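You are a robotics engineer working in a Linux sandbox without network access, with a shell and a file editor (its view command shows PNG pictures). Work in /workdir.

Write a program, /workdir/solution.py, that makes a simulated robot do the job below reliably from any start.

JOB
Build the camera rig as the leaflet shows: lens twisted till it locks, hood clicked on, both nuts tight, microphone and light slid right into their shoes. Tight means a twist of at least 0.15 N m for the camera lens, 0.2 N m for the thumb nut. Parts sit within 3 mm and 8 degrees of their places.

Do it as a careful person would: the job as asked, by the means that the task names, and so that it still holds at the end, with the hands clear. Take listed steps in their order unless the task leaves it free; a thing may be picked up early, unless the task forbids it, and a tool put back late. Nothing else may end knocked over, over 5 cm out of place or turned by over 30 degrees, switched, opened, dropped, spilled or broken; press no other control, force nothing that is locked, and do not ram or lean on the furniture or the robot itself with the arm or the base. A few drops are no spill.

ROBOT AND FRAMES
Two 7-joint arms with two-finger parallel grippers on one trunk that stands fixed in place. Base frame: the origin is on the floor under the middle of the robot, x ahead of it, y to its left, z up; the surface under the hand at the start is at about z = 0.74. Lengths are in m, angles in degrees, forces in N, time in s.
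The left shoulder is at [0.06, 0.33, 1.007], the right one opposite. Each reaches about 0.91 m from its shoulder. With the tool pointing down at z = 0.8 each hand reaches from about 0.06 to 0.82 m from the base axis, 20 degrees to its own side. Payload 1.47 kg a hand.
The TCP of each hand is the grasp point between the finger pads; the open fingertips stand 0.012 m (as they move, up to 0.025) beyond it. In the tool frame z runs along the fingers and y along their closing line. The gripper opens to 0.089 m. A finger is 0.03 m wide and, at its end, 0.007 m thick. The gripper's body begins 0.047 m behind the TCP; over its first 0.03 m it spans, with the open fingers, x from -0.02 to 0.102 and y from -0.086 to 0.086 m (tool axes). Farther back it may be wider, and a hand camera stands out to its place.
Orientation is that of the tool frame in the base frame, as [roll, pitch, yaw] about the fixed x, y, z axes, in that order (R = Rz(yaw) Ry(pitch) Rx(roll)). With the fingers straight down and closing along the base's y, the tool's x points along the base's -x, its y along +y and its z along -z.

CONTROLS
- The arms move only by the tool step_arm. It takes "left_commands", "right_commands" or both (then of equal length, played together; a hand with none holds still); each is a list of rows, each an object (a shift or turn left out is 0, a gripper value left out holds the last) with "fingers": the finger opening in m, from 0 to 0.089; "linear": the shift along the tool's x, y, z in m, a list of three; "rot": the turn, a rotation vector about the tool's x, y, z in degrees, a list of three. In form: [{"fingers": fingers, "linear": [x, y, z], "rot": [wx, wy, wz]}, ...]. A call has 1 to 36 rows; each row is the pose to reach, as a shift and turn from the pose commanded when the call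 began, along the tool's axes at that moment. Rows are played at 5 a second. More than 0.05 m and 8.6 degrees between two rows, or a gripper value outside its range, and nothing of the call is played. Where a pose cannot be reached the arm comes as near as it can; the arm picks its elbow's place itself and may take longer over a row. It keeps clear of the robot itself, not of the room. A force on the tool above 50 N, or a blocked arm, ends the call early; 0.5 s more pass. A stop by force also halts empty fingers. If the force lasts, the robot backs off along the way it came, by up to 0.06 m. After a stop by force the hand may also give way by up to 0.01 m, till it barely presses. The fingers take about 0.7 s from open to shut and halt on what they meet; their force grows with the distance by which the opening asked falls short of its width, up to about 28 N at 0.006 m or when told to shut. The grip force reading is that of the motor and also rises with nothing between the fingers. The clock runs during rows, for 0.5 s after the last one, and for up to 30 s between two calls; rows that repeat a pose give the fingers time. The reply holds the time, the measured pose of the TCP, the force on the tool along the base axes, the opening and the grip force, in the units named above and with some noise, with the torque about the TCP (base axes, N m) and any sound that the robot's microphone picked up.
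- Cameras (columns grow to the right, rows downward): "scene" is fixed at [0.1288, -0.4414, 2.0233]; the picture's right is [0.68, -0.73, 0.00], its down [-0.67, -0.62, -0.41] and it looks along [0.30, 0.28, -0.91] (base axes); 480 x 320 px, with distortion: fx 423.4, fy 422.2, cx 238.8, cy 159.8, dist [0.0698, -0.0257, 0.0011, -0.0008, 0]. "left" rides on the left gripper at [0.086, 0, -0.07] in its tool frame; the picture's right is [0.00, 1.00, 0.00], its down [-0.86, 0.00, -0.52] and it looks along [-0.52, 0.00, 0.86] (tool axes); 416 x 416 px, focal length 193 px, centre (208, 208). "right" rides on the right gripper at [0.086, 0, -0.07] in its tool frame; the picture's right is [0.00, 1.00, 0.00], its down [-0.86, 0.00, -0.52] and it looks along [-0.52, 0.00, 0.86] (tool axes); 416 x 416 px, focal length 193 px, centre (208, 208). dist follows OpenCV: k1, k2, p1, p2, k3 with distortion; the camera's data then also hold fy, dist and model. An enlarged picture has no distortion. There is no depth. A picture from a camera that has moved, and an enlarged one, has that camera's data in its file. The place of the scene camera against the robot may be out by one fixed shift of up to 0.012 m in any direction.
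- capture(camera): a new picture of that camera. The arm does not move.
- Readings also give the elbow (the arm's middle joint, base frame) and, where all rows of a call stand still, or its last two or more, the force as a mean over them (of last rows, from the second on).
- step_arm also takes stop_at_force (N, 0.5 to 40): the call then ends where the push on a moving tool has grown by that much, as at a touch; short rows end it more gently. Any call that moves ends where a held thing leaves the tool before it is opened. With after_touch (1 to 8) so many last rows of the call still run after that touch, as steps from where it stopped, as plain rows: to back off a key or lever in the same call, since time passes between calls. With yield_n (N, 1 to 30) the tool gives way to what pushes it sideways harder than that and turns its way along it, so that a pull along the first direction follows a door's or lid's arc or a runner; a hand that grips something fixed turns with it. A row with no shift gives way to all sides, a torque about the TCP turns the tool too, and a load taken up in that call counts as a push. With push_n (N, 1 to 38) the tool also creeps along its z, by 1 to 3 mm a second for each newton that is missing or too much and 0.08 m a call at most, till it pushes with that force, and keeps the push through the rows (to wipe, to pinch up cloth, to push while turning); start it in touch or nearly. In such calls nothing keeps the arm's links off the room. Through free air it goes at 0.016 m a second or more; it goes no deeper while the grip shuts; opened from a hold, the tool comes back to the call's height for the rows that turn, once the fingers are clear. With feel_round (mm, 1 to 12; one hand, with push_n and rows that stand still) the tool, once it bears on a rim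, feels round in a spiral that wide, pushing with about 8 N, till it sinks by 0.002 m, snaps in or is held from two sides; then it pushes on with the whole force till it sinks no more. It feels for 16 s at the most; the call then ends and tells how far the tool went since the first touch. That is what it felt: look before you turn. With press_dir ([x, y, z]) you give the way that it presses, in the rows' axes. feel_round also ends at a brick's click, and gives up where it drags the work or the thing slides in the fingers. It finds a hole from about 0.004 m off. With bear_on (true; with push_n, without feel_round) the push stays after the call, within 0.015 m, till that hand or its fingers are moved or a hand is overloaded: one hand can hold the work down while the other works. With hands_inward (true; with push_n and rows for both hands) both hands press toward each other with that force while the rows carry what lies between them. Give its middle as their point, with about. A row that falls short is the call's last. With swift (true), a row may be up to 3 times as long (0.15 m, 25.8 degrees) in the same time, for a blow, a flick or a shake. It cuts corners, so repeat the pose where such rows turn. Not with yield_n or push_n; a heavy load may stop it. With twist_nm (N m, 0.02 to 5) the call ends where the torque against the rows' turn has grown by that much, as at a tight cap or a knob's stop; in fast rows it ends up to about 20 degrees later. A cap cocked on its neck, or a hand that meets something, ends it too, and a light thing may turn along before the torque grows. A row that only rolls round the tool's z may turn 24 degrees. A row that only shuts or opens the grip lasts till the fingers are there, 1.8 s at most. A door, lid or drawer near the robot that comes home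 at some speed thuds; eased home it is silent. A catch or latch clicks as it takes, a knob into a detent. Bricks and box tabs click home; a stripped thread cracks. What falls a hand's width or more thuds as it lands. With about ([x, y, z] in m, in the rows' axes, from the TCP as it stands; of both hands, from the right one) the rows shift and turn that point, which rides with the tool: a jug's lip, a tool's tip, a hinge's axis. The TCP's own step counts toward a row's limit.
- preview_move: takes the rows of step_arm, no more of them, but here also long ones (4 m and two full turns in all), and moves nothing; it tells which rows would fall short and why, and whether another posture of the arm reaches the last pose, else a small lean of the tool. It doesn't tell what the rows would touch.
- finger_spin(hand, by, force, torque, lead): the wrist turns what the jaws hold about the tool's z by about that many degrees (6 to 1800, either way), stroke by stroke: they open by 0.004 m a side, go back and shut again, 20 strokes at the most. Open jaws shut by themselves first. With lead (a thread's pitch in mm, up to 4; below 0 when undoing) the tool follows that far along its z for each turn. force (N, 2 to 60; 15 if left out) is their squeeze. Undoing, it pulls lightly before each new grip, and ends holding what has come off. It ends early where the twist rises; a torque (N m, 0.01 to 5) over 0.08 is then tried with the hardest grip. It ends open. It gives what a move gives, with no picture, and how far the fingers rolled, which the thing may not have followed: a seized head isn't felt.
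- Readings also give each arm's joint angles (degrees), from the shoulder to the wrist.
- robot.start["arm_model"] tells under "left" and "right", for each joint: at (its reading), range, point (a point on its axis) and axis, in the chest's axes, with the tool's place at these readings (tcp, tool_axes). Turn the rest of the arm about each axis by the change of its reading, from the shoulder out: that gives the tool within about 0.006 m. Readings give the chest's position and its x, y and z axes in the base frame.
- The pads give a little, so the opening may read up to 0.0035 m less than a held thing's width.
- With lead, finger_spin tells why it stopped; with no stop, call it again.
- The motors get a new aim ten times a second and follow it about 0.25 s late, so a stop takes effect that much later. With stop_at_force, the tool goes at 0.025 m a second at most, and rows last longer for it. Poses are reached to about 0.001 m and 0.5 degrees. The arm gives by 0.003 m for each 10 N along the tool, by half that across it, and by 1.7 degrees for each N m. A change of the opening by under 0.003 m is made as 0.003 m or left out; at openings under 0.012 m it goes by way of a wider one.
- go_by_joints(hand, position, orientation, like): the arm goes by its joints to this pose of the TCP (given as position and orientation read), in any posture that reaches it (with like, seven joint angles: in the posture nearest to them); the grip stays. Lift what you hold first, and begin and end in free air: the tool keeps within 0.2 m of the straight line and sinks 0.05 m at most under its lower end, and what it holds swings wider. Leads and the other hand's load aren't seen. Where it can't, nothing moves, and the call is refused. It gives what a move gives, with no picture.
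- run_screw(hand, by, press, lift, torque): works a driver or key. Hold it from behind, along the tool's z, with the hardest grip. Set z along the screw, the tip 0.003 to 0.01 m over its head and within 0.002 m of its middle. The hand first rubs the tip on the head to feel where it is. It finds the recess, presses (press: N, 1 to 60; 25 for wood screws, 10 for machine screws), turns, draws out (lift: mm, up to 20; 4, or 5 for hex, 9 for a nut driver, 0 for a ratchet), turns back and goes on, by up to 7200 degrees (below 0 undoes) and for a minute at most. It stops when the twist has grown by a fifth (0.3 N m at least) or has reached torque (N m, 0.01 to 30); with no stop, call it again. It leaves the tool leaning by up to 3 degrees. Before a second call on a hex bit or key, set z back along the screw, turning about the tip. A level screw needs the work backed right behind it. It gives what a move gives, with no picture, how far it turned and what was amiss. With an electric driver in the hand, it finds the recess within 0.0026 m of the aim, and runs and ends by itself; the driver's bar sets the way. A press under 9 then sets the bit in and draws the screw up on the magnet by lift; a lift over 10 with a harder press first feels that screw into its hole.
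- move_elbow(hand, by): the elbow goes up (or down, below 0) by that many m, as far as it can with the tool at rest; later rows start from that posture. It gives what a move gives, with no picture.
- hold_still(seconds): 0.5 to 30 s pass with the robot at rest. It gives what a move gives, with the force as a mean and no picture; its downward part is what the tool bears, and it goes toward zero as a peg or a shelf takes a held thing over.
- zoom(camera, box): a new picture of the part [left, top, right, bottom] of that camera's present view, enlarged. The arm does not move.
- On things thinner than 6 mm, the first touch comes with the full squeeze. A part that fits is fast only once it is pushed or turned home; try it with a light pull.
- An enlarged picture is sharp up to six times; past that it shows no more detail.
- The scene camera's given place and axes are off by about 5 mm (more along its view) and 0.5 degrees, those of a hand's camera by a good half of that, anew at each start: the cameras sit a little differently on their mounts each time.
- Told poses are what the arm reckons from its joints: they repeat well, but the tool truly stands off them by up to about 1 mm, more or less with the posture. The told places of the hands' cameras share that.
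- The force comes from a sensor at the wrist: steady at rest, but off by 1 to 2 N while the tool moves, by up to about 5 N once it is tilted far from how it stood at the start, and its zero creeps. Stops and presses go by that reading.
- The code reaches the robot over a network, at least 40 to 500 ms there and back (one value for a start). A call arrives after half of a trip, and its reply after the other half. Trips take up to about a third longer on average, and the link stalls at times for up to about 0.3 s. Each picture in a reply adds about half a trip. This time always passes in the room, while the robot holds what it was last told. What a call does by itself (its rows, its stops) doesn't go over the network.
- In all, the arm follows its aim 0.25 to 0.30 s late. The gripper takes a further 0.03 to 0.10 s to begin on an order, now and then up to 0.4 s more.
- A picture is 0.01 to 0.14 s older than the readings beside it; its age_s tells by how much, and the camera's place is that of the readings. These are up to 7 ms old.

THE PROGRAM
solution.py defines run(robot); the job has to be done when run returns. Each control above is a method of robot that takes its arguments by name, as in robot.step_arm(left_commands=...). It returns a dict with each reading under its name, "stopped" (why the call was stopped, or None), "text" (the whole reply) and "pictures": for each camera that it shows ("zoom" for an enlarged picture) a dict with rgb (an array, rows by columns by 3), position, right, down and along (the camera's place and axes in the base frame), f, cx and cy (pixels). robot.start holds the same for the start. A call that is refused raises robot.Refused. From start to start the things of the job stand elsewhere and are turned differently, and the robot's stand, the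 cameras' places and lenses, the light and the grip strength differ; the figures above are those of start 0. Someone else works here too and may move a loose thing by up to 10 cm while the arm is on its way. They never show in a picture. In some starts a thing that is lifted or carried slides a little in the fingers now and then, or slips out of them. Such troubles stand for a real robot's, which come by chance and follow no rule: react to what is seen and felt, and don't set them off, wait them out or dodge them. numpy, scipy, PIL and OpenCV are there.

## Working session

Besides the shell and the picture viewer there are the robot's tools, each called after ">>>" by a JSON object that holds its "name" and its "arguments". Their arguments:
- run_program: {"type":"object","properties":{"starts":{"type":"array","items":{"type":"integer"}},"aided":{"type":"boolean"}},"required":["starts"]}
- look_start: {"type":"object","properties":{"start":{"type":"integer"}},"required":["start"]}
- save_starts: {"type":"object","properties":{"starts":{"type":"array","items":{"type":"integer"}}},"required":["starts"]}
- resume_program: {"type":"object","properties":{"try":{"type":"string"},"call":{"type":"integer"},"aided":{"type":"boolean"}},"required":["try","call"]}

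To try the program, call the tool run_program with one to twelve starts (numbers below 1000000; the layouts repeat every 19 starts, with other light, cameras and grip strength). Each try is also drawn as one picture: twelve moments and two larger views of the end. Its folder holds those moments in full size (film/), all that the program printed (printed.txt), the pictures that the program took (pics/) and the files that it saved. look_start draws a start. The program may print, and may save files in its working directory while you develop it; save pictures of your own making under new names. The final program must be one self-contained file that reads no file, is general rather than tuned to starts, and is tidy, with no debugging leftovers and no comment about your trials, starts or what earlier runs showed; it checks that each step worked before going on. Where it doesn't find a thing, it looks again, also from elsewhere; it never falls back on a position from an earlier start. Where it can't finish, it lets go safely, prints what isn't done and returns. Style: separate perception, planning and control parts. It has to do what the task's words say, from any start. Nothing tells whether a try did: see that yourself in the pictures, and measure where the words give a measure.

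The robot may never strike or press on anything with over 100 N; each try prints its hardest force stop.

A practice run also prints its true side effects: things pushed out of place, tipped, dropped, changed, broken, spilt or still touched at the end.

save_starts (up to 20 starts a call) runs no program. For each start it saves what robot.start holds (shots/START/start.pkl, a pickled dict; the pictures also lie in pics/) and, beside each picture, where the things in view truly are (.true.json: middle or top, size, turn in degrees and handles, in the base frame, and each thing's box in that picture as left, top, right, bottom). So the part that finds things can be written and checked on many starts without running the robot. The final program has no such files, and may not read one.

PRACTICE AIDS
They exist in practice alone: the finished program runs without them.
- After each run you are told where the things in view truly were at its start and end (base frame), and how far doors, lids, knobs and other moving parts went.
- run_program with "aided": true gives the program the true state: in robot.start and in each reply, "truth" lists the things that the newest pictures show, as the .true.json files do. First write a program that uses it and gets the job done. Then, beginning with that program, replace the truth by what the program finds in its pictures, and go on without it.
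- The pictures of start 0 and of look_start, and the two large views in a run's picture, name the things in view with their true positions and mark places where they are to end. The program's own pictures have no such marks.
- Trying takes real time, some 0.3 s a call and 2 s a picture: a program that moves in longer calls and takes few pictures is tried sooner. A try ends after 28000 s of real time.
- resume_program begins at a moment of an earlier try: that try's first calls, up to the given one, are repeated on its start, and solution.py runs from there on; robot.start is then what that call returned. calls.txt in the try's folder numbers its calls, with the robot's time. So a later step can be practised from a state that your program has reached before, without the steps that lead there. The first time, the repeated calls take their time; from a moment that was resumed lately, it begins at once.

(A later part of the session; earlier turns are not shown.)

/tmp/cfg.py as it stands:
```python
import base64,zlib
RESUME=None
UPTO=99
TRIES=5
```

View /workdir/pics/m.png

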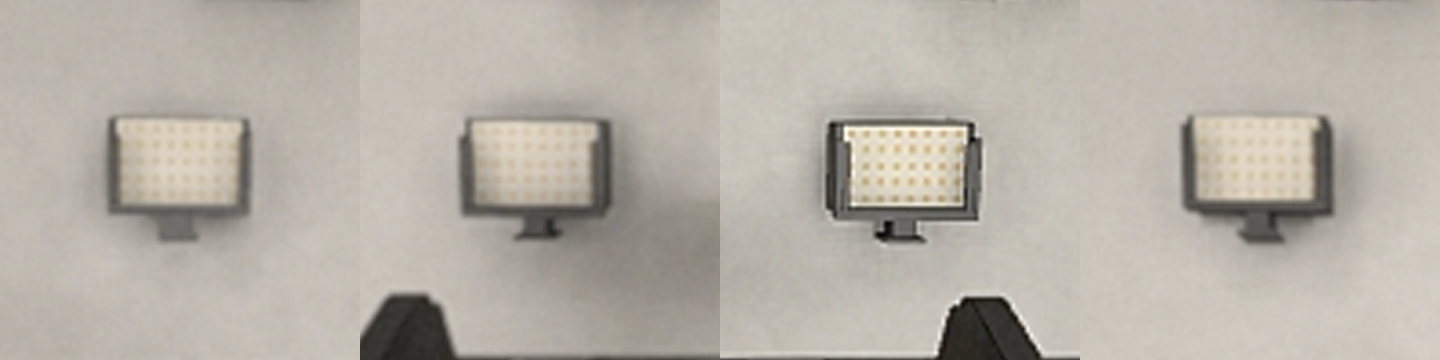

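```bash
cd /workdir && ls && wc -l src/* && cat dev/mk.py && cat build.py
```

```text
build.py
dev
lib.py
log.txt
mont.py
pics
runs
shots
solution.py
src
start0
   114 src/00_head.py
   151 src/10_shape.py
   330 src/15_things.py
   167 src/30_vision.py
   110 src/32_fit.py
   169 src/34_find.py
   107 src/36_eyes.py
    95 src/40_kin.py
   533 src/45_plan.py
   147 src/60_arms.py
   251 src/70_handle.py
   367 src/80_job.py
  2541 total
import sys,glob,pickle
sys.path.insert(0,'/workdir')
from build import build
a=dict(x.split('=') for x in sys.argv[1:])
res=None
if 'from' in a:
    r,k=a['from'].split(':'); d=glob.glob(f'/workdir/runs/{r}*')[0]; st=pickle.load(open(f'{d}/state{int(k):02d}.pkl','rb'))
    for p in st['start']['pictures'].values(): p['rgb']=[0]*len(p['rgb'])
    st['bare']=st['bare'].astype('float32'); st['clutter']=st['clutter'].astype('float32')
    res=pickle.dumps(st); print('resume',d.split('/')[-1],'call',st['n'])
open('/tmp/cfg.py','w').write(f"import base64,zlib\nRESUME={'zlib.decompress(base64.b64decode(%r))'%__import__('base64').b64encode(__import__('zlib').compress(res)) if res else None}\nUPTO={a.get('upto',99)}\nTRIES={a.get('tries',6)}\n")
build(['/tmp/cfg.py','/workdir/dev/hook.py']+(['/workdir/dev/'+a['x']] if 'x' in a else [])); build(out='lib.py')
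import sys,glob
def build(extra=None,out='solution.py',upto='99'):
    s=''.join(open(f).read() for f in sorted(glob.glob('/workdir/src/*.py')) if f.split('/')[-1][:2]<=upto)
    for e in extra or []: s+='\n'+open(e).read()
    open('/workdir/'+out,'w').write(s.rstrip()+'\n')
if __name__=='__main__':
    build(sys.argv[1:])
    build(out='lib.py')
```

```bash
cd /workdir && cat src/00_head.py src/10_shape.py src/15_things.py
```

```text
"""Builds the camera rig of the leaflet, step by step, with two arms and their hand cameras.

Parts of this file: geometry, models of the things, perception, planning, control, the job.
Lengths are in metres, angles in degrees, poses are 4 x 4 matrices.
"""
import collections
import contextlib
import functools
import itertools

import cv2
import numpy as np
from scipy import ndimage
from scipy.spatial import ConvexHull, cKDTree
from scipy.spatial.transform import Rotation

MM = 0.001
TABLE_Z = 0.74
EX, EY, EZ = np.eye(3)


class Trouble(Exception):
    """A step did not work as planned."""


class Refusal(Trouble):
    """The robot refused a call; nothing moved."""


# ======================================================================================
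# Geometry
# ======================================================================================

def unit(v):
    v = np.asarray(v, float)
    return v / np.maximum(np.linalg.norm(v, axis=-1, keepdims=True), 1e-12)


def pose(rotation=None, position=None):
    t = np.eye(4)
    if rotation is not None:
        t[:3, :3] = rotation
    if position is not None:
        t[:3, 3] = position
    return t


def shift(x=0.0, y=0.0, z=0.0):
    return pose(position=(x, y, z))


def turn(axis, degrees):
    return pose(cv2.Rodrigues(unit(axis) * np.radians(degrees))[0])


def turn_about(point, axis, degrees):
    return shift(*point) @ turn(axis, degrees) @ shift(*-np.asarray(point))


def inverse(t):
    return pose(t[:3, :3].T, -t[:3, :3].T @ t[:3, 3])


def apply(t, points):
    return np.asarray(points) @ t[:3, :3].T + t[:3, 3]


def rotation_vector(t):
    return Rotation.from_matrix(t[:3, :3]).as_rotvec(degrees=True)


def small_motion(v):
    """The pose for a shift v[:3] and a rotation vector v[3:] in radians."""
    return pose(cv2.Rodrigues(np.array(v[3:6], float))[0], v[:3])


def difference(a, b):
    """Distance and angle between two poses."""
    return np.linalg.norm(a[:3, 3] - b[:3, 3]), np.linalg.norm(rotation_vector(inverse(a) @ b))


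def blend(a, b, s):
    step = Rotation.from_rotvec(s * rotation_vector(inverse(a) @ b), degrees=True).as_matrix()
    return pose(a[:3, :3] @ step, (1 - s) * a[:3, 3] + s * b[:3, 3])


def flat_pose(x, y, yaw, z=TABLE_Z):
    return shift(x, y, z) @ turn(EZ, yaw)


def yaw_of(t):
    return np.degrees(np.arctan2(t[1, 0], t[0, 0]))


def wrap(angle, period=360.0):
    return (angle + period / 2) % period - period / 2


def frame(y_axis, z_axis, position=(0, 0, 0)):
    z = unit(z_axis)
    x = unit(np.cross(y_axis, z))
    return pose(np.column_stack([x, np.cross(z, x), z]), position)


def raised(t, height):
    return shift(z=height) @ t


def moved(t, vector):
    return shift(*vector) @ t


def angle_between(a, b):
    return np.degrees(np.arccos(np.clip(unit(a) @ unit(b), -1, 1)))

# ======================================================================================
# Models of the things
# ======================================================================================

class Shape:
    """A thing as convex solids (which hide and collide) and edges (which are seen); built in mm."""

    SPACING = 1.5

    def __init__(self):
        self.solids, self.paints, self.colour = [], [], "dark"
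        self.edges = np.zeros((0, 10))
        self.flanks = np.zeros((0, 8))

    def paint(self, colour):
        """Sets the colour of the solids that are added from here on."""
        self.colour = colour
        return self

    def solid(self, corners, at=np.eye(4)):
        self.solids.append(apply(at, np.asarray(corners, float) * MM))
        self.paints.append(self.colour)
        return self

    def _edge(self, points, tangents, outward, rounding, at):
        ones = np.ones((len(points), 1))
        rows = np.hstack([apply(at, points * MM), ones * tangents @ at[:3, :3].T,
                          ones * outward @ at[:3, :3].T, ones * rounding * MM])
        self.edges = np.vstack([self.edges, rows])

    def line(self, a, b, outward=(0, 0, 0), rounding=0.0, at=np.eye(4)):
        a, b = np.array(a, float), np.array(b, float)
        length = np.linalg.norm(b - a)
        n = max(1, int(round(length / (self.SPACING * (1 + length / 150)))) - 1)
        s = (np.arange(n)[:, None] + 1) / (n + 1)
        self._edge(a + s * (b - a), unit(b - a), unit(outward), rounding, at)
        return self

    def circle(self, radius, z, at=np.eye(4)):
        a = np.linspace(0, 2 * np.pi, max(20, int(2 * np.pi * radius / self.SPACING)), endpoint=False)
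        c, s = np.cos(a), np.sin(a)
        self._edge(np.column_stack([radius * c, radius * s, z + 0 * a]), np.column_stack([-s, c, 0 * a]),
                   np.zeros(3), 0.0, at)
        return self

    def box(self, xs, ys, zs, rounding=0.0, seen=True, at=np.eye(4)):
        low, high = np.sort([xs, ys, zs], 1).T
        middle, half = (low + high) / 2, (high - low) / 2 - rounding
        signs = np.array(list(itertools.product((-1, 1), repeat=3)))
        self.solid([middle + s * (half + rounding * e) for s in signs for e in np.eye(3)], at)
        for s, e in itertools.product(signs, np.eye(3)):
            if seen and s @ e < 0:
                self.line(middle + s * half, middle + (s + 2 * e) * half, s + e, rounding, at)
        return self

    def prism(self, polygon, z0, z1, at=np.eye(4)):
        self.solid([(*p, z) for p in polygon for z in (z0, z1)], at)
        for a, b in zip(polygon, polygon[1:] + polygon[:1]):
            self.line((*a, z0), (*b, z0), at=at).line((*a, z1), (*b, z1), at=at).line((*a, z0), (*a, z1), at=at)
        return self

    def turned(self, profile, bore=0.0, at=np.eye(4)):
        """A convex body of revolution about z from (radius, z) pairs, with a bore if it is a ring."""
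        a = np.linspace(0, 2 * np.pi, 25)
        rays = np.column_stack([np.cos(a), np.sin(a)])
        if bore:
            section = profile + [(bore + 0.3, profile[0][1]), (bore + 0.3, profile[-1][1])]
            for k in range(0, 24, 2):
                self.solid([(*(r * e), z) for r, z in section for e in rays[k:k + 3]], at)
        else:
            self.solid([(*(r * e), z) for r, z in profile for e in rays[1:]], at)
        for (r0, z0), (r1, z1) in zip(profile, profile[1:]):
            n = max(1, int(round((z1 - z0) / self.SPACING)))
            rows = [[*apply(at, (0, 0, (z0 + s * (z1 - z0)) * MM)), *at[:3, 2], (r0 + s * (r1 - r0)) * MM,
                     (r0 - r1) / (z1 - z0)] for s in (np.arange(n) + 0.5) / n]
            self.flanks = np.vstack([self.flanks, rows])
        return self

    def cylinder(self, radius, z0, z1, bore=0.0, at=np.eye(4)):
        self.turned([(radius, z0), (radius, z1)], bore, at)
        for r, z in itertools.product([radius, bore] if bore else [radius], (z0, z1)):
            self.circle(r, z, at)
        return self

    def planes(self):
        """The faces of all solids as rows (normal, offset), and where each solid's rows begin."""
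        faces = [np.unique(ConvexHull(s).equations.round(6), axis=0) for s in self.solids]
        return np.vstack(faces), np.cumsum([0] + [len(f) for f in faces[:-1]])

    def cloud(self):
        """Points all over the solids' faces."""
        points, spacing = [], 4 * MM
        for solid in self.solids:
            for a, b, c in solid[ConvexHull(solid).simplices]:
                n = int(max(np.linalg.norm(b - a), np.linalg.norm(c - a)) / spacing) + 1
                u, v = np.nonzero(np.add.outer(np.arange(n + 1), np.arange(n + 1)) <= n)
                points.append(a + np.outer(u / n, b - a) + np.outer(v / n, c - a))
        points = np.vstack(points)
        points = points[np.argsort(-np.linalg.norm(points - points.mean(0), axis=1))]
        return points[np.unique(np.round(points / spacing), axis=0, return_index=True)[1]]

    def crossings(self, points, eyes, grown=0.0):
        """For each point and solid, how far along the line to the eye it leaves the solid; 0 if it misses."""
        planes, first = self.planes
        height = (points @ planes[:, :3].T + planes[:, 3] - grown).astype(np.float32)
        climb = ((eyes - points) @ planes[:, :3].T).astype(np.float32)
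        meet = -height / np.where(np.abs(climb) < 1e-9, 1e-9, climb)
        enter = np.maximum.reduceat(np.where(climb <= -1e-9, meet, 0), first, axis=1)
        leave = np.minimum.reduceat(np.where(climb > -1e-9, meet, 1), first, axis=1)
        return np.where(np.maximum(enter, 0) < np.minimum(leave, 1), leave, 0)

    def hides(self, points, eye, grown):
        """Which points lie behind the solids, grown by that much, as seen from the eye."""
        corners = np.vstack(self.solids)
        ray = np.where(eye == points, 1e-9, eye - points)
        ends = np.stack([corners.min(0) - abs(grown) - points, corners.max(0) + abs(grown) - points]) / ray
        hidden = np.maximum(ends.min(0).max(1), 0) < np.minimum(ends.max(0).min(1), 1)
        if hidden.any():
            hidden[hidden] = self.crossings(points[hidden], eye, grown).any(1)
        return hidden

    def contours(self, eye):
        """All points that may make an edge from the eye, the directions across them, and which do."""
        p, outward, rounding = self.edges[:, :3], self.edges[:, 6:9], self.edges[:, 9:]
        across = np.cross(self.edges[:, 3:6], unit(p - eye))
        oblique = np.linalg.norm(across, axis=1) > 0.25
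        across = unit(across)
        side = np.sum(across * outward, 1, keepdims=True)
        on_contour = np.abs(side) > 0.72
        points, normals = [p + rounding * np.where(on_contour, across * np.sign(side), outward)], [across]
        valid = [oblique & (on_contour | (rounding < 0.7 * MM))[:, 0]]
        centre, axis, radius, slope = np.split(self.flanks, [3, 6, 7], axis=1)
        height = np.sum((eye - centre) * axis, 1, keepdims=True)
        radial = eye - centre - height * axis
        c = (radius - slope * height) / np.maximum(np.linalg.norm(radial, axis=1, keepdims=True), 1e-9)
        for way in (-1, 1):
            e = c * unit(radial) + way * np.sqrt(np.maximum(1 - c * c, 0)) * np.cross(axis, unit(radial))
            points.append(centre + radius * e)
            normals.append(unit(e + slope * axis))
            valid.append(np.abs(c[:, 0]) < 0.9)
        return np.vstack(points), np.vstack(normals), np.concatenate(valid)

    def outline(self, eye):
        """The edge points that show from the eye, each with the direction across its edge."""
        points, normals, keep = self.contours(eye)
        keep[keep] = ~self.hides(points[keep], eye, -0.25 * MM)
        return points[keep], normals[keep]



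ALONG_X = pose(np.column_stack([EY, EZ, EX]))
ALONG_Y = pose(np.column_stack([EX, EZ, -EY]))
SIDES = (-1, 1)


def base_shape():
    s = Shape().paint("slate").box((-130, 130), (-52.5, 52.5), (1, 13), 2.6).paint("red")
    section = [(0, 13), (4, 13), (4, 21.75), (1.4, 21.75), (0, 18.55)]
    for y, half_x, half_y, arm in ((-17.5, 56.5, 22.5, 12), (32.5, 34.5, 11.5, 8)):
        for i, j in itertools.product(SIDES, SIDES):
            s.prism([(i * (half_x + u), z) for u, z in section], -y - j * (half_y - arm), -y - j * (half_y + 4), ALONG_Y)
            s.prism([(y + j * (half_y + u), z) for u, z in section], i * (half_x - arm), i * (half_x + 4), ALONG_X)
    for i in SIDES:
        at = shift(i * 0.108, -0.0175)
        s.paint("metal").turned([(3.8, 13), (3.8, 105.2), (3, 106.8)], at=at).circle(3.8, 13, at).circle(3, 106.8, at)
    return s


def camera_shape():
    s = Shape().paint("metal").box((-56, 56), (-33, 33), (0, 44), 4)
    s.paint("dark").box((-56, 56), (-22.5, 10.5), (4, 44.1), seen=False)
    for y in (-22.5, 10.5):
        s.line((-52, y, 44.1), (52, y, 44.1))
    s.box((-9, 9), (-6, 6), (44, 44.4))
    for x, radius, height in ((-42, 4.6, 35), (-25, 7.5, 34.5), (36, 8.5, 34.5)):
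        s.cylinder(radius, 33, height, at=shift(x * MM, 0, 0.022) @ turn(EX, -90))
    return s.paint("metal").cylinder(27, 44, 50, 20.3)


def lens_shape():
    s = Shape().paint("metal").cylinder(20, 0, 4.8)
    s.paint("dark").cylinder(27, 4.8, 40.8).turned([(27.4, 17.3), (27.4, 32.3)]).cylinder(24.4, 40.8, 46.5)
    s.paint("red").cylinder(27.1, 35.6, 37.6)
    return s.circle(23.2, 47.3).paint("glass").cylinder(17.9, 47.2, 47.4)


def hood_shape():
    return Shape().cylinder(28.95, 0, 21.8, 24.85)


def battery_shape():
    return Shape().paint("blue").box((-33.9, 33.9), (-10.9, 10.9), (0, 50), 2.7)


def grip_shape():
    s = Shape().paint("wood").turned([(14.1, 0), (16.1, 18.5), (16.85, 37), (16.1, 55.5), (14.1, 73.8)])
    return s.circle(14.1, 0).circle(14.1, 73.8).circle(4.25, 0).circle(4.25, 73.8)


def bar_shape():
    s = Shape().paint("slate").box((-125, 125), (-25, 25), (0, 8.9), 0.65).paint("metal")
    for i in SIDES:
        s.circle(4.45, 0, shift(i * 0.108)).circle(4.45, 8.9, shift(i * 0.108))
        at = shift(i * 0.048)
        s.box((-14.6, 14.6), (20.4, 24.3), (8.9, 15.7), at=at)
        for k in SIDES:
            s.prism([(k * 14.6, -1), (k * 14.6, 20.4), (k * 6.8, 20.4), (k * 6.8, 3.2), (k * 8.8, -1)], 12.6, 15.7, at)
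            s.box((k * 10.6, k * 14.6), (-1, 20.4), (8.9, 12.6), seen=False, at=at)
            s.line((k * 14.6, -1, 8.9), (k * 14.6, 20.4, 8.9), at=at)
    return s


def nut_shape():
    return Shape().paint("red").cylinder(13.45, 0, 13.8).circle(4.15, 0).circle(4.15, 13.8)


def foot_shape(y):
    outline = [(-10, y - 10), (10, y - 10), (10, y + 8.5), (8.5, y + 10), (-8.5, y + 10), (-10, y + 8.5)]
    return Shape().prism(outline, 0, 3).box((-6, 6), (y - 7.3, y + 7.3), (3, 13.4))


def microphone_shape():
    at = shift(z=0.0233) @ turn(EX, -90)
    s = foot_shape(3.3).cylinder(9.9, 7.35, 39.1, at=at).paint("red").cylinder(10, 12.1, 15.4, at=at)
    foam = [(6.55, -38.9), (9.75, -38), (12.1, -35.7), (12.95, -32.5), (12.95, 5.3), (12.5, 6.7), (11.6, 7.35)]
    return s.paint("foam").turned(foam, at=at)


def light_shape():
    s = foot_shape(-0.3).box((-34.9, 34.9), (-4.3, 11.6), (13.2, 59.8), 1.7)
    s.paint("panel").box((-30.3, 30.3), (-4.5, -4.3), (17, 58)).paint("dark")
    s.box((-34.9, 34.9), (-11.9, -4.3), (13.2, 17))
    for i in SIDES:
        s.box((i * 31.8, i * 34.9), (-11.9, -4.3), (17, 51.6)).box((i * 28.2, i * 31.8), (-11.9, -8.9), (17, 49.6))
    return s


def filter_shape():
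    plate = [(-28, 0), (28, 0), (30.9, 2.9), (30.9, 43.6), (-30.9, 43.6), (-30.9, 2.9)]
    return Shape().paint("amber").prism(plate, -1.6, 1.6, ALONG_Y).box((-11.6, 11.6), (-1.6, 1.6), (43.6, 59.4))


def filter_in_block_shape():
    return filter_shape().paint("wood").box((-42, 42), (-18, 18), (-4, 14), seen=False)


def finger_tip(gap):
    """How far the fingertips stand beyond the TCP at an opening."""
    return np.sqrt(0.055 ** 2 - (gap / 2 - 0.008935) ** 2) - 0.030039


def gripper_boxes(gap):
    """The +y half of the gripper as boxes in the tool frame: x, y and z spans and a margin, in mm."""
    g, t = gap / 2 / MM, finger_tip(gap) / MM
    return [((-16, 16), (g, g + 6.5), (t - 42, t - 3), 1), ((-13, 13), (g, g + 6.5), (t - 3, t), 1),
            ((-8, 8), (g + 6, g + 13), (t - 45, t - 9), 1.5), ((-14, 14), (g, g + 20), (t - 60, t - 42), 3),
            ((-8, 8), (g, g + 32), (t - 72, t - 52), 4), ((-8, 8), (min(g, 14), g + 44), (t - 104, t - 64), 5),
            ((-24, 24), (0, 51), (-80, -47), 5), ((-38, 38), (0, 51), (-150, -80), 6),
            ((-57, -33), (0, 16), (-122, -84), 6), ((70, 106), (0, 14), (-105, -66), 6),
            ((30, 90), (0, 14), (-135, -95), 6), ((-42, 42), (0, 42), (-290, -150), 8)]


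@functools.cache
def gripper_shape(gap):
    s = Shape()
    for (xs, ys, zs, _), side in itertools.product(gripper_boxes(gap)[:7], SIDES):
        s.box(xs, side * np.array(ys), zs, seen=False)
    return s


class Pinch:
    """A pair of opposite faces to take a thing by; in mm.

    The fingertips pass the middle by one of the depths. The cost marks pinches that hold less well. The
    tool may come from the angles round the pinch's axis, and lean across it.
    """

    def __init__(self, middle, axis, width, depths, cost=0.0, angles=range(-165, 181, 15), leans=(0,)):
        self.middle, self.axis, self.width = np.array(middle) * MM, axis, width * MM
        self.depths, self.cost, self.angles, self.leans = np.array(depths) * MM, cost, angles, leans


class Kind:
    """A kind of part: its shape, its pinches, its symmetry about z, and the ways it can rest.

    The first rest is the one it is laid out in: raised by its holder, if it has one, which may hide some of it.
    """

    def __init__(self, shape, pinches, fold=1, tipped=(), holder=0.0, with_holder=None):
        self.shape, self.pinches, self.fold = shape, pinches, fold
        self.holder, self.with_holder = holder, with_holder
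        self.round = fold > 2
        self.cloud = shape.cloud
        corners = np.vstack(shape.solids)
        self.middle = (corners.min(0) + corners.max(0)) / 2
        self.radius = np.linalg.norm(corners - self.middle, axis=1).max()
        self.twins = [turn(EZ, 360 * k / fold) for k in range(fold)]
        self.rests = [shift(z=holder)]
        for axis, degrees in tipped:
            rest = turn(axis, degrees) @ shift(*-self.middle)
            self.rests.append(raised(rest, -apply(rest, corners)[:, 2].min()))

    def shape_at(self, resting):
        return self.with_holder if self.with_holder and resting[2, 2] > 0.9 else self.shape


def make_kinds():
    return {
        "base": Kind(base_shape(), [Pinch((0, 30.5, 17), EX, 77, (3.4,))]),
        "battery": Kind(battery_shape(), [Pinch((0, 0, 34), EY, 22, (8,)), Pinch((0, 0, 34), EX, 68, (8,), 0.5),
                                          Pinch((0, 0, 25), EX, 68, (2, 7), 1), Pinch((0, 0, 25), EZ, 50, (7,), 1)],
                        2, [(EX, 90), (EY, 90)]),
        "camera": Kind(camera_shape(), [Pinch((5.5, 0, 26), EY, 66, (12,)), Pinch((-45, 19, 22), EZ, 44, (11,)),
                                        Pinch((45, 19, 22), EZ, 44, (11,)), Pinch((-45, -19, 22), EZ, 44, (11,), 1),
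                                        Pinch((45, -19, 22), EZ, 44, (11,), 1)],
                       1, [(EX, 90), (EX, -90), (EX, 180), (EY, 90), (EY, -90)]),
        "lens": Kind(lens_shape(), [Pinch((0, 0, 27), EY, 54, (12, 7))], 12, [(EX, 90), (EX, 180)]),
        "hood": Kind(hood_shape(), [Pinch((0, 0, 14), EY, 58, (9, 6, 2.5))], 12, [(EX, 90)]),
        "grip": Kind(grip_shape(), [Pinch((0, 0, 42), EY, 32, (11, 8))], 12, [(EX, 90)]),
        "bar": Kind(bar_shape(), [Pinch((0, 0, 4.5), EY, 50, (2.5,), 2)]
                    + [Pinch((x, 0, 4.5), EY, 50, (7.5, 5), abs(x) / 40, range(-30, 31, 15), (0, -8, 8, -15, 15))
                       for x in (0, -24, 24, -48, 48)],
                    1, [(EX, 0), (EX, 180)], 0.014),
        "nut": Kind(nut_shape(), [Pinch((0, 0, 8), EY, 27, (4.5,))], 12, [(EX, 90)]),
        "microphone": Kind(microphone_shape(), [Pinch((0, -6, 23.3), EX, 26, (9, 4))], 1, [(EY, 95), (EY, -95)]),
        "light": Kind(light_shape(), [Pinch((0, 0, 30), EX, 70, (13, 4, -6)), Pinch((0, 3.6, 46), EY, 16, (8,), 1)],
                      1, [(EX, 90), (EX, -90), (EY, 90), (EY, -90), (EX, 180)]),
        "filter": Kind(filter_shape(), [Pinch((0, 0, 53), EY, 3.2, (6.5,)), Pinch((0, 0, 53), EX, 23.2, (6.5,), 1.5)],
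                       2, [(EX, 90)], 0.004, filter_in_block_shape()),
    }


class Thing:
    """One part and what is known of it.

    Its seat is its place on its host, the part that takes it; entry leads from there to where it first enters
    the host. Its carrier is the hand that holds it, the host it has entered, or None if it lies loose; local
    is its pose on that carrier. It is done once its joint has been finished and checked.
    """

    def __init__(self, name, kind, host=None, seat=None, entry=None):
        self.name, self.kind, self.host, self.seat, self.entry = name, kind, host, seat, entry
        self.carrier, self.local, self.width = None, np.eye(4), None
        self.found, self.done, self.last_seen = False, False, None

    @property
    def pose(self):
        return self.local if self.carrier is None else self.carrier.pose @ self.local

    @property
    def fitted(self):
        return isinstance(self.carrier, Thing)

    @property
    def shape(self):
        return self.kind.shape if self.carrier else self.kind.shape_at(self.local)

    @property
    def known(self):
        return self.carrier.known if self.fitted else self.found

    def lose(self):
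        self.last_seen = self.middle()
        self.local, self.carrier, self.found, self.done = self.pose, None, False, False

    def take(self, hand, where):
        self.put(where, hand)
        self.width = hand.gap

    def put(self, where, carrier=None):
        self.carrier, self.found = carrier, True
        self.local = where if carrier is None else inverse(carrier.pose) @ where

    def propped(self):
        """Whether it lies on something other than the table or its own holder."""
        middle, up = self.middle()[2] - TABLE_Z, self.pose[2, :3]
        return not any(abs(apply(rest, self.kind.middle)[2] - middle) < 4 * MM and
                       any(angle_between((rest @ twin)[2, :3], up) < 16 for twin in self.kind.twins) for rest in self.kind.rests)

    def ground(self):
        """Keeps a loose thing from being reckoned lower than the table."""
        self.put(raised(self.pose, max(TABLE_Z - self.cloud()[:, 2].min(), 0) * (not self.kind.holder)))

    def depth(self):
        return self.carrier.depth() + 1 if self.fitted else 0

    def middle(self):
        return apply(self.pose, self.kind.middle)

    def cloud(self):
        return apply(self.pose, self.shape.cloud)

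    def surroundings(self):
        return self.middle() + 1.15 * (self.cloud() - self.middle()) + 0.012 * unit(self.cloud() - self.middle())

    def goal(self):
        return self.host.pose @ self.seat

    def misfit(self):
        """How far it is from its seat: along its way in, across that, and in degrees."""
        offset, outward = inverse(self.goal()) @ self.pose, unit(self.entry)
        gap = apply(offset, self.kind.middle) - self.kind.middle
        angle = angle_between(offset[:3, 2], EZ) if self.kind.round else min(
            difference(offset, twin)[1] for twin in self.kind.twins)
        return gap @ outward, np.linalg.norm(np.cross(gap, outward)), angle

    def has_entered(self):
        return np.all(np.less(self.misfit(), (np.linalg.norm(self.entry), 3 * MM, 8)))

    def is_home(self):
        return np.all(np.less(self.misfit(), (2 * MM, 2.5 * MM, 6)))


class Hand:
    """One arm's last readings. aim is the pose it was last told, mount the told place of its camera in the
    tool frame, and flaw how the camera truly sits against that."""

    def __init__(self, name):
        self.name, self.side = name, 1 if name == "left" else -1
        self.pose = self.aim = self.joints = self.gap = self.force = self.torque = self.mount = self.other = None
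        self.flaw = np.eye(4)

    def moment(self, point, axis):
        """The torque on the hand about an axis through a point."""
        return (self.torque + np.cross(self.pose[:3, 3] - point, self.force)) @ axis


class World:
    """All that is known: hands, parts, points on other things (clutter) and points of bare table.

    On the base, x runs along it and -y is the lens side.
    """

    def __init__(self):
        self.hands = left, right = Hand("left"), Hand("right")
        left.other, right.other = right, left
        self.clutter, self.bare = np.zeros((0, 3)), np.zeros((0, 2))
        kinds, self.things = make_kinds(), {}
        for name, host, seat, entry in [
                ("base", None, None, 0),
                ("battery", "base", shift(0, 0.0325, 0.013), 7 * EZ),
                ("camera", "base", shift(0, 0.0045, 0.046) @ turn(EX, 90), 7 * EY),
                ("lens", "camera", shift(z=0.0452), 4 * EZ),
                ("hood", "lens", shift(z=0.041), 5 * EZ),
                ("left grip", "base", shift(-0.108, -0.0175, 0.013), 90 * EZ),
                ("right grip", "base", shift(0.108, -0.0175, 0.013), 90 * EZ),
                ("bar", "base", shift(0, -0.0175, 0.087), 18 * EZ),
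                ("left nut", "base", shift(-0.108, -0.0175, 0.096), 9 * EZ),
                ("right nut", "base", shift(0.108, -0.0175, 0.096), 9 * EZ),
                ("microphone", "bar", shift(-0.048, 0.0071, 0.009), -17 * EY),
                ("light", "bar", shift(0.048, 0.0107, 0.009), -17 * EY),
                ("filter", "light", shift(0, -0.0065, 0.017), 30 * EZ)]:
            self.things[name] = Thing(name, kinds[name.split()[-1]], self.things.get(host), seat, entry * MM)
        self.base = self.things["base"]

    def known(self):
        return [thing for thing in self.things.values() if thing.known]

    def lost(self):
        return [thing for thing in self.things.values() if not thing.known and not thing.fitted]

    def loose(self):
        return [thing for thing in self.known() if thing.carrier is None]

    def riders(self, host):
        """All that is fitted to a thing, or to that again."""
        direct = [thing for thing in self.things.values() if thing.carrier is host]
        return direct + [rider for thing in direct for rider in self.riders(thing)]

    def load(self, hand):
        return next((thing for thing in self.things.values() if thing.carrier is hand), None)

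    def pair_up(self):
        """Of two loose parts alike, the one farther left is to go left."""
        for kind in ("grip", "nut"):
            left, right = self.things["left " + kind], self.things["right " + kind]
            if left in self.loose() and right in self.loose() and left.middle()[1] < right.middle()[1]:
                left.local, right.local = right.local, left.local
```

```bash
cd /workdir && cat src/30_vision.py src/32_fit.py
```

```text
# ======================================================================================
# Perception: pictures and the fitting of edges
# ======================================================================================

def camera_pose(picture):
    axes = np.column_stack([picture["right"], picture["down"], picture["along"]])
    return pose(Rotation.from_matrix(axes).as_matrix(), picture["position"])


class View:
    """A picture of a hand's camera.

    told is the camera's pose as the robot gives it, error the known part of the arm's error in that, and
    doubt the size of the rest in mm. grippers are the shapes and poses of the hands when it was taken.
    """

    def __init__(self, picture, hand, grippers):
        self.hand, self.grippers, self.told = hand, grippers, camera_pose(picture)
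        self.error, self.doubt = np.eye(4), 0.5
        self.rgb = np.asarray(picture["rgb"])
        self.image = cv2.GaussianBlur(np.sqrt(self.rgb.astype(np.float32) + 4) * 16, (0, 0), 0.7)
        self.f = float(picture["f"])
        self.centre = np.array([picture["cx"], picture["cy"]], float) - 0.5

    @property
    def camera(self):
        return self.told @ self.hand.flaw @ self.error

    def project(self, points):
        """Pixels of points given in the camera's frame."""
        return points[..., :2] / np.maximum(points[..., 2:], 1e-3) * self.f + self.centre

    def holds(self, pixels, margin=0):
        size = np.array(self.rgb.shape[1::-1]) - 1
        return ((pixels >= margin) & (pixels <= size - margin)).all(-1)

    def open_pixels(self):
        """Which pixels show the room and not a gripper."""
        mask = np.ones(self.rgb.shape[:2], np.uint8)
        for shape, at in self.grippers:
            for solid in shape.solids:
                corners = apply(inverse(self.told) @ at, solid)
                if corners[:, 2].min() > 0.01:
                    cv2.fillConvexPoly(mask, cv2.convexHull(self.project(corners).astype(np.int32)), 0)
        mask[int(self.centre[1] + 0.7 * self.f):] = 0
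        return cv2.erode(mask, np.ones((11, 11), np.uint8))

    def homography(self, plane):
        """Takes the coordinates (u, v, 1) of a plane, given by its two steps and its origin, to pixels."""
        camera = self.camera
        lens = np.array([[self.f, 0, self.centre[0]], [0, self.f, self.centre[1]], [0, 0, 1]])
        return lens @ camera[:3, :3].T @ np.column_stack([plane[0], plane[1], plane[2] - camera[:3, 3]])

    def sample(self, image, pixels):
        pixels = pixels.astype(np.float32)
        return cv2.remap(image, pixels[..., 0], pixels[..., 1], cv2.INTER_LINEAR, borderMode=cv2.BORDER_REPLICATE)

    def edge_maps(self):
        """How clear an edge each pixel is, from 0 to 1, across each of eight directions."""
        down, right = np.gradient(cv2.GaussianBlur(self.image, (0, 0), 0.8), axis=(0, 1))
        slopes = [np.linalg.norm(right * np.cos(a) + down * np.sin(a), axis=2) for a in np.arange(8) * np.pi / 8]
        return [np.clip((2 * slopes[k] - slopes[k - 4]) / 6 - 0.3, 0, 1).astype(np.float32) for k in range(8)]

    def edge_strength(self, pixels, normals, blur):
        """The edge maps at sets of pixels, each pixel in the direction of its normal."""
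        directions = np.round(np.arctan2(normals[:, 1], normals[:, 0]) / (np.pi / 8)).astype(int) % 8
        strength = np.zeros(pixels.shape[:2], np.float32)
        for k in np.unique(directions):
            edges = cv2.GaussianBlur(self.edge_maps[k], (0, 0), 0.7 * blur)
            strength[:, directions == k] = self.sample(np.sqrt(edges), pixels[:, directions == k])
        return strength * self.holds(pixels)


class Outline:
    """The edges of one shape in one view.

    placing(x) is the shape's pose in the camera's frame; it depends on the unknowns x that are listed.
    """

    CONTRAST = 2.0

    def __init__(self, view, shape, placing, unknowns, covers):
        self.view, self.shape, self.placing, self.unknowns, self.covers = view, shape, placing, unknowns, covers

    def trace(self, x):
        """Works out which edge points show when the unknowns are x."""
        t = self.placing(x)
        points, across = self.shape.outline(inverse(t)[:3, 3])
        seen = apply(t, points)
        keep = self.view.holds(self.view.project(seen), 4) & (seen[:, 2] > 0.03)
        for shape, at in self.covers:
            if keep.any():
                keep[keep] = ~shape.hides(apply(inverse(at), seen[keep]), inverse(at)[:3, 3], 1.0 * MM)
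        self.points, seen = points[keep], seen[keep]
        self.normals = unit((across[keep] @ t[:3, :3].T)[:, :2])
        self.scale = self.view.f / seen[:, 2]

    def pixels(self, x):
        return self.view.project(apply(self.placing(x), self.points))

    def search(self, x, reach):
        """Finds for each point the picture's edge within that many metres across it."""
        start = self.pixels(x)
        self.found = start
        self.strength = self.hits = np.zeros(len(start))
        if not len(start):
            return
        window = np.maximum(reach * self.scale, 1.5)[:, None]
        half = int(min(window.max(), 60)) + 2
        steps = np.arange(-half, half + 1.0)
        line = start[:, None] + steps[:, None] * self.normals[:, None]
        side = self.normals[:, None, ::-1] * (1, -1)
        profile = sum(self.view.sample(self.view.image, line + k * side) for k in (-1.5, 0, 1.5)) / 3
        slope = np.linalg.norm(np.gradient(profile, axis=1), axis=2) / np.sqrt(3)
        left, middle, right = slope[:, :-2], slope[:, 1:-1], slope[:, 2:]
        peak = (middle >= left) & (middle > right) & (np.abs(steps[1:-1]) <= window)
        merit = peak * np.sqrt(middle) * np.exp(-(steps[1:-1] / window) ** 2)
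        pick = np.arange(len(start)), merit.argmax(1)
        a, b, c = left[pick], middle[pick], right[pick]
        offset = steps[1:-1][pick[1]] + np.clip(0.5 * (c - a) / np.maximum(2 * b - a - c, 1e-6), -0.5, 0.5)
        self.found = start + offset[:, None] * self.normals
        self.strength = (merit[pick] > 0) * np.clip((b - 0.4 * self.CONTRAST) / self.CONTRAST, 0, 1)

    def misfit(self, x):
        """How far each point is from its edge, in metres."""
        return np.sum((self.pixels(x) - self.found) * self.normals, 1) / self.scale

    def slopes(self, x, spread):
        """How the misfits change with each unknown, counted in its spread."""
        here, slopes = self.misfit(x), np.zeros((len(self.points), len(x)))
        for k in self.unknowns[spread[self.unknowns] > 0]:
            slopes[:, k] = (self.misfit(x + 1e-3 * spread * (np.arange(len(x)) == k)) - here) / 1e-3
        return slopes


def fit_edges(outlines, spread, reaches):
    """Finds the unknowns that lay the outlines on the pictures' edges.

    spread is how far each unknown may be expected from 0; reaches are the search distances in mm,
    one for each round.
    """
    x, traced = np.zeros(len(spread)), np.inf
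    for reach in np.array(reaches) * MM:
        for outline in outlines:
            if reach < 0.6 * traced or reach > 3 * MM:
                outline.trace(x)
            outline.search(x, reach)
        traced = reach if reach < 0.6 * traced else traced
        used = [o for o in outlines if len(o.points)]
        if not used:
            break
        strength = np.concatenate([o.strength for o in used])
        pixel = 1 / np.concatenate([o.scale for o in used])
        r = np.concatenate([o.misfit(x) for o in used])
        jacobian = np.vstack([o.slopes(x, spread) for o in used])
        step = np.zeros(len(x))
        for width in (0.6, 0.45, 0.3, 0.3):
            outlier = (r + jacobian @ step) / np.hypot(width * reach, 0.5 * pixel)
            weight = strength / (pixel ** 2 + (0.25 * MM) ** 2) / (1 + outlier ** 2) ** 2
            normal = jacobian.T @ (jacobian * weight[:, None]) + np.eye(len(x))
            step = -np.linalg.solve(normal, jacobian.T @ (weight * r) + x / np.maximum(spread, 1e-12))
        x = x + step * spread
        for o in used:
            o.hits = o.strength * (np.abs(o.misfit(x)) < np.hypot(0.4 * MM, 0.9 / o.scale))
    return x


class Freedom:
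    """How a thing may lie off its known pose: shifts in mm and turns in degrees, along and about some axes.

    plane names the two shifts and the turn in which it may also have gone far.
    """

    def __init__(self, thing, axes, shifts, turns, plane=None):
        self.thing, self.axes, self.plane = thing, axes, plane
        self.spread = np.concatenate([np.multiply(shifts, MM), np.radians(turns)])

    @classmethod
    def resting(cls, thing, play=3.0):
        axes = pose(position=thing.middle() * (1, 1, 0) + TABLE_Z * EZ)
        spin = 0 if thing.kind.round and abs(thing.pose[2, 2]) > 0.99 else np.degrees(play * MM / thing.kind.radius)
        if thing.propped():
            return cls(thing, pose(position=thing.middle()), [play] * 3, (play, play, spin), [0, 1, 5])
        lean = 2.0 if thing.name == "filter" or thing.pose[2, 2] < 0.9 else 0.15
        return cls(thing, axes, (play, play, 0.5), (lean, lean, spin), [0, 1, 5])

    @classmethod
    def seated(cls, thing, play=0.0):
        return cls(thing, thing.pose, [play] * 3, (play, play, 0 if thing.kind.round else play),
                   [0, np.abs(thing.entry).argmax(), 5])

    @classmethod
    def held(cls, thing, play=1.5):
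        axes = thing.carrier.pose @ shift(z=0.01)
        return cls(thing, axes, (play, 0.5, play), (0.4 * play, 1.6 * play, 0.4 * play), [0, 2, 4])

    def moves(self, span, degrees):
        """A grid of moves in the plane, up to a span in mm and an angle; also each one's grid indices."""
        count = int(min(np.radians(degrees) * self.thing.kind.radius / (2 * MM), 10)) if self.spread[self.plane[2]] else 0
        grid = np.mgrid[-(span // 2):span // 2 + 1, -(span // 2):span // 2 + 1, -count:count + 1].reshape(3, -1).T
        vectors = np.zeros((len(grid), 6))
        vectors[:, self.plane] = grid * (2 * MM, 2 * MM, np.radians(degrees) / max(count, 1))
        moves = np.tile(np.eye(4), (len(grid), 1, 1))
        moves[:, :3, :3], moves[:, :3, 3] = Rotation.from_rotvec(vectors[:, 3:]).as_matrix(), vectors[:, :3]
        return self.axes @ moves @ inverse(self.axes), grid


def outline_of(view, thing, covers, placing, unknowns=None):
    others = view.grippers + [(t.shape, t.pose) for t in covers if t is not thing]
    return Outline(view, thing.shape, placing, unknowns, [(shape, inverse(view.camera) @ at) for shape, at in others])


def likely_moves(views, things, covers, moves, grid, count):
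    """Of a grid of moves, the few that lay the things' outlines best on the views' edges."""
    scores = np.zeros(len(moves))
    for view, thing in itertools.product(views, things):
        outline = outline_of(view, thing, covers, lambda _: inverse(view.camera) @ thing.pose)
        outline.trace(None)
        if len(outline.points):
            stride = len(outline.points) // 150 + 1
            seen = inverse(view.camera) @ moves @ thing.pose
            pixels = view.project(outline.points[::stride] @ seen[:, :3, :3].transpose(0, 2, 1) + seen[:, None, :3, 3])
            scores += stride * view.edge_strength(pixels, outline.normals[::stride], np.median(outline.scale) * MM).sum(1)
    chosen = []
    for _ in range(count):
        chosen.append(moves[scores.argmax()])
        scores[np.abs(grid - grid[scores.argmax()]).max(1) < 2] = -np.inf
    return np.array(chosen)


def support(hits, expected=0):
    """The share of an outline's points that lie on edges."""
    return hits.sum() / max(len(hits), expected, 25)


def fit_things(views, freedoms, reaches, covers=(), calibrate=(), align=False):
    """Moves the things till their edges lie on those of the views; a thing takes along what is fitted to it.

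    Each view but the first may be off by its arm's own error, which align corrects for good. The cameras
    of the hands named under calibrate are fitted, too. Gives how well each point of an outline lies on an
    edge, for each thing and (under None) for all of them.
    """
    spreads = {f.thing: f.spread for f in freedoms}
    spreads.update({view: view.doubt * np.repeat((MM, 0.002), 3) for view in views[1:]})
    spreads.update({hand: [2.5 * MM] * 3 + [0.006] * 3 for hand in calibrate})
    spreads = {key: spread for key, spread in spreads.items() if np.any(spread)}
    slots = {key: slice(6 * k, 6 * k + 6) for k, key in enumerate(spreads)}
    axes = {f.thing: (f.axes, inverse(f.axes)) for f in freedoms if f.thing in slots}

    def wobble(key, x):
        return small_motion(x[slots[key]]) if key in slots else np.eye(4)

    def motion(thing, x):
        own = axes[thing][0] @ wobble(thing, x) @ axes[thing][1] if thing in axes else np.eye(4)
        return motion(thing.carrier, x) @ own if thing.fitted else own

    def outline(view, thing):
        camera, at, keys = view.camera, thing.pose, [view, view.hand, thing]
        while keys[-1].fitted:
            keys.append(keys[-1].carrier)
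        return outline_of(view, thing, covers,
                          lambda x: inverse(camera @ wobble(view.hand, x) @ wobble(view, x)) @ motion(thing, x) @ at,
                          np.concatenate([np.r_[slots[key]] for key in keys if key in slots]))

    outlines = {f.thing: [outline(view, f.thing) for view in views] for f in freedoms}
    outlines[None] = sum(outlines.values(), [])
    x = fit_edges(outlines[None], np.concatenate(list(spreads.values())), reaches)
    poses = {thing: motion(thing, x) @ thing.pose for thing in axes}
    for thing in sorted(poses, key=Thing.depth):
        thing.put(poses[thing], thing.carrier)
    for hand in calibrate:
        hand.flaw = hand.flaw @ wobble(hand, x)
    for view in views[1:] if align else ():
        view.error, view.doubt = view.error @ wobble(view, x), 0.05
    return {thing: np.concatenate([o.hits for o in group]) for thing, group in outlines.items()}
```

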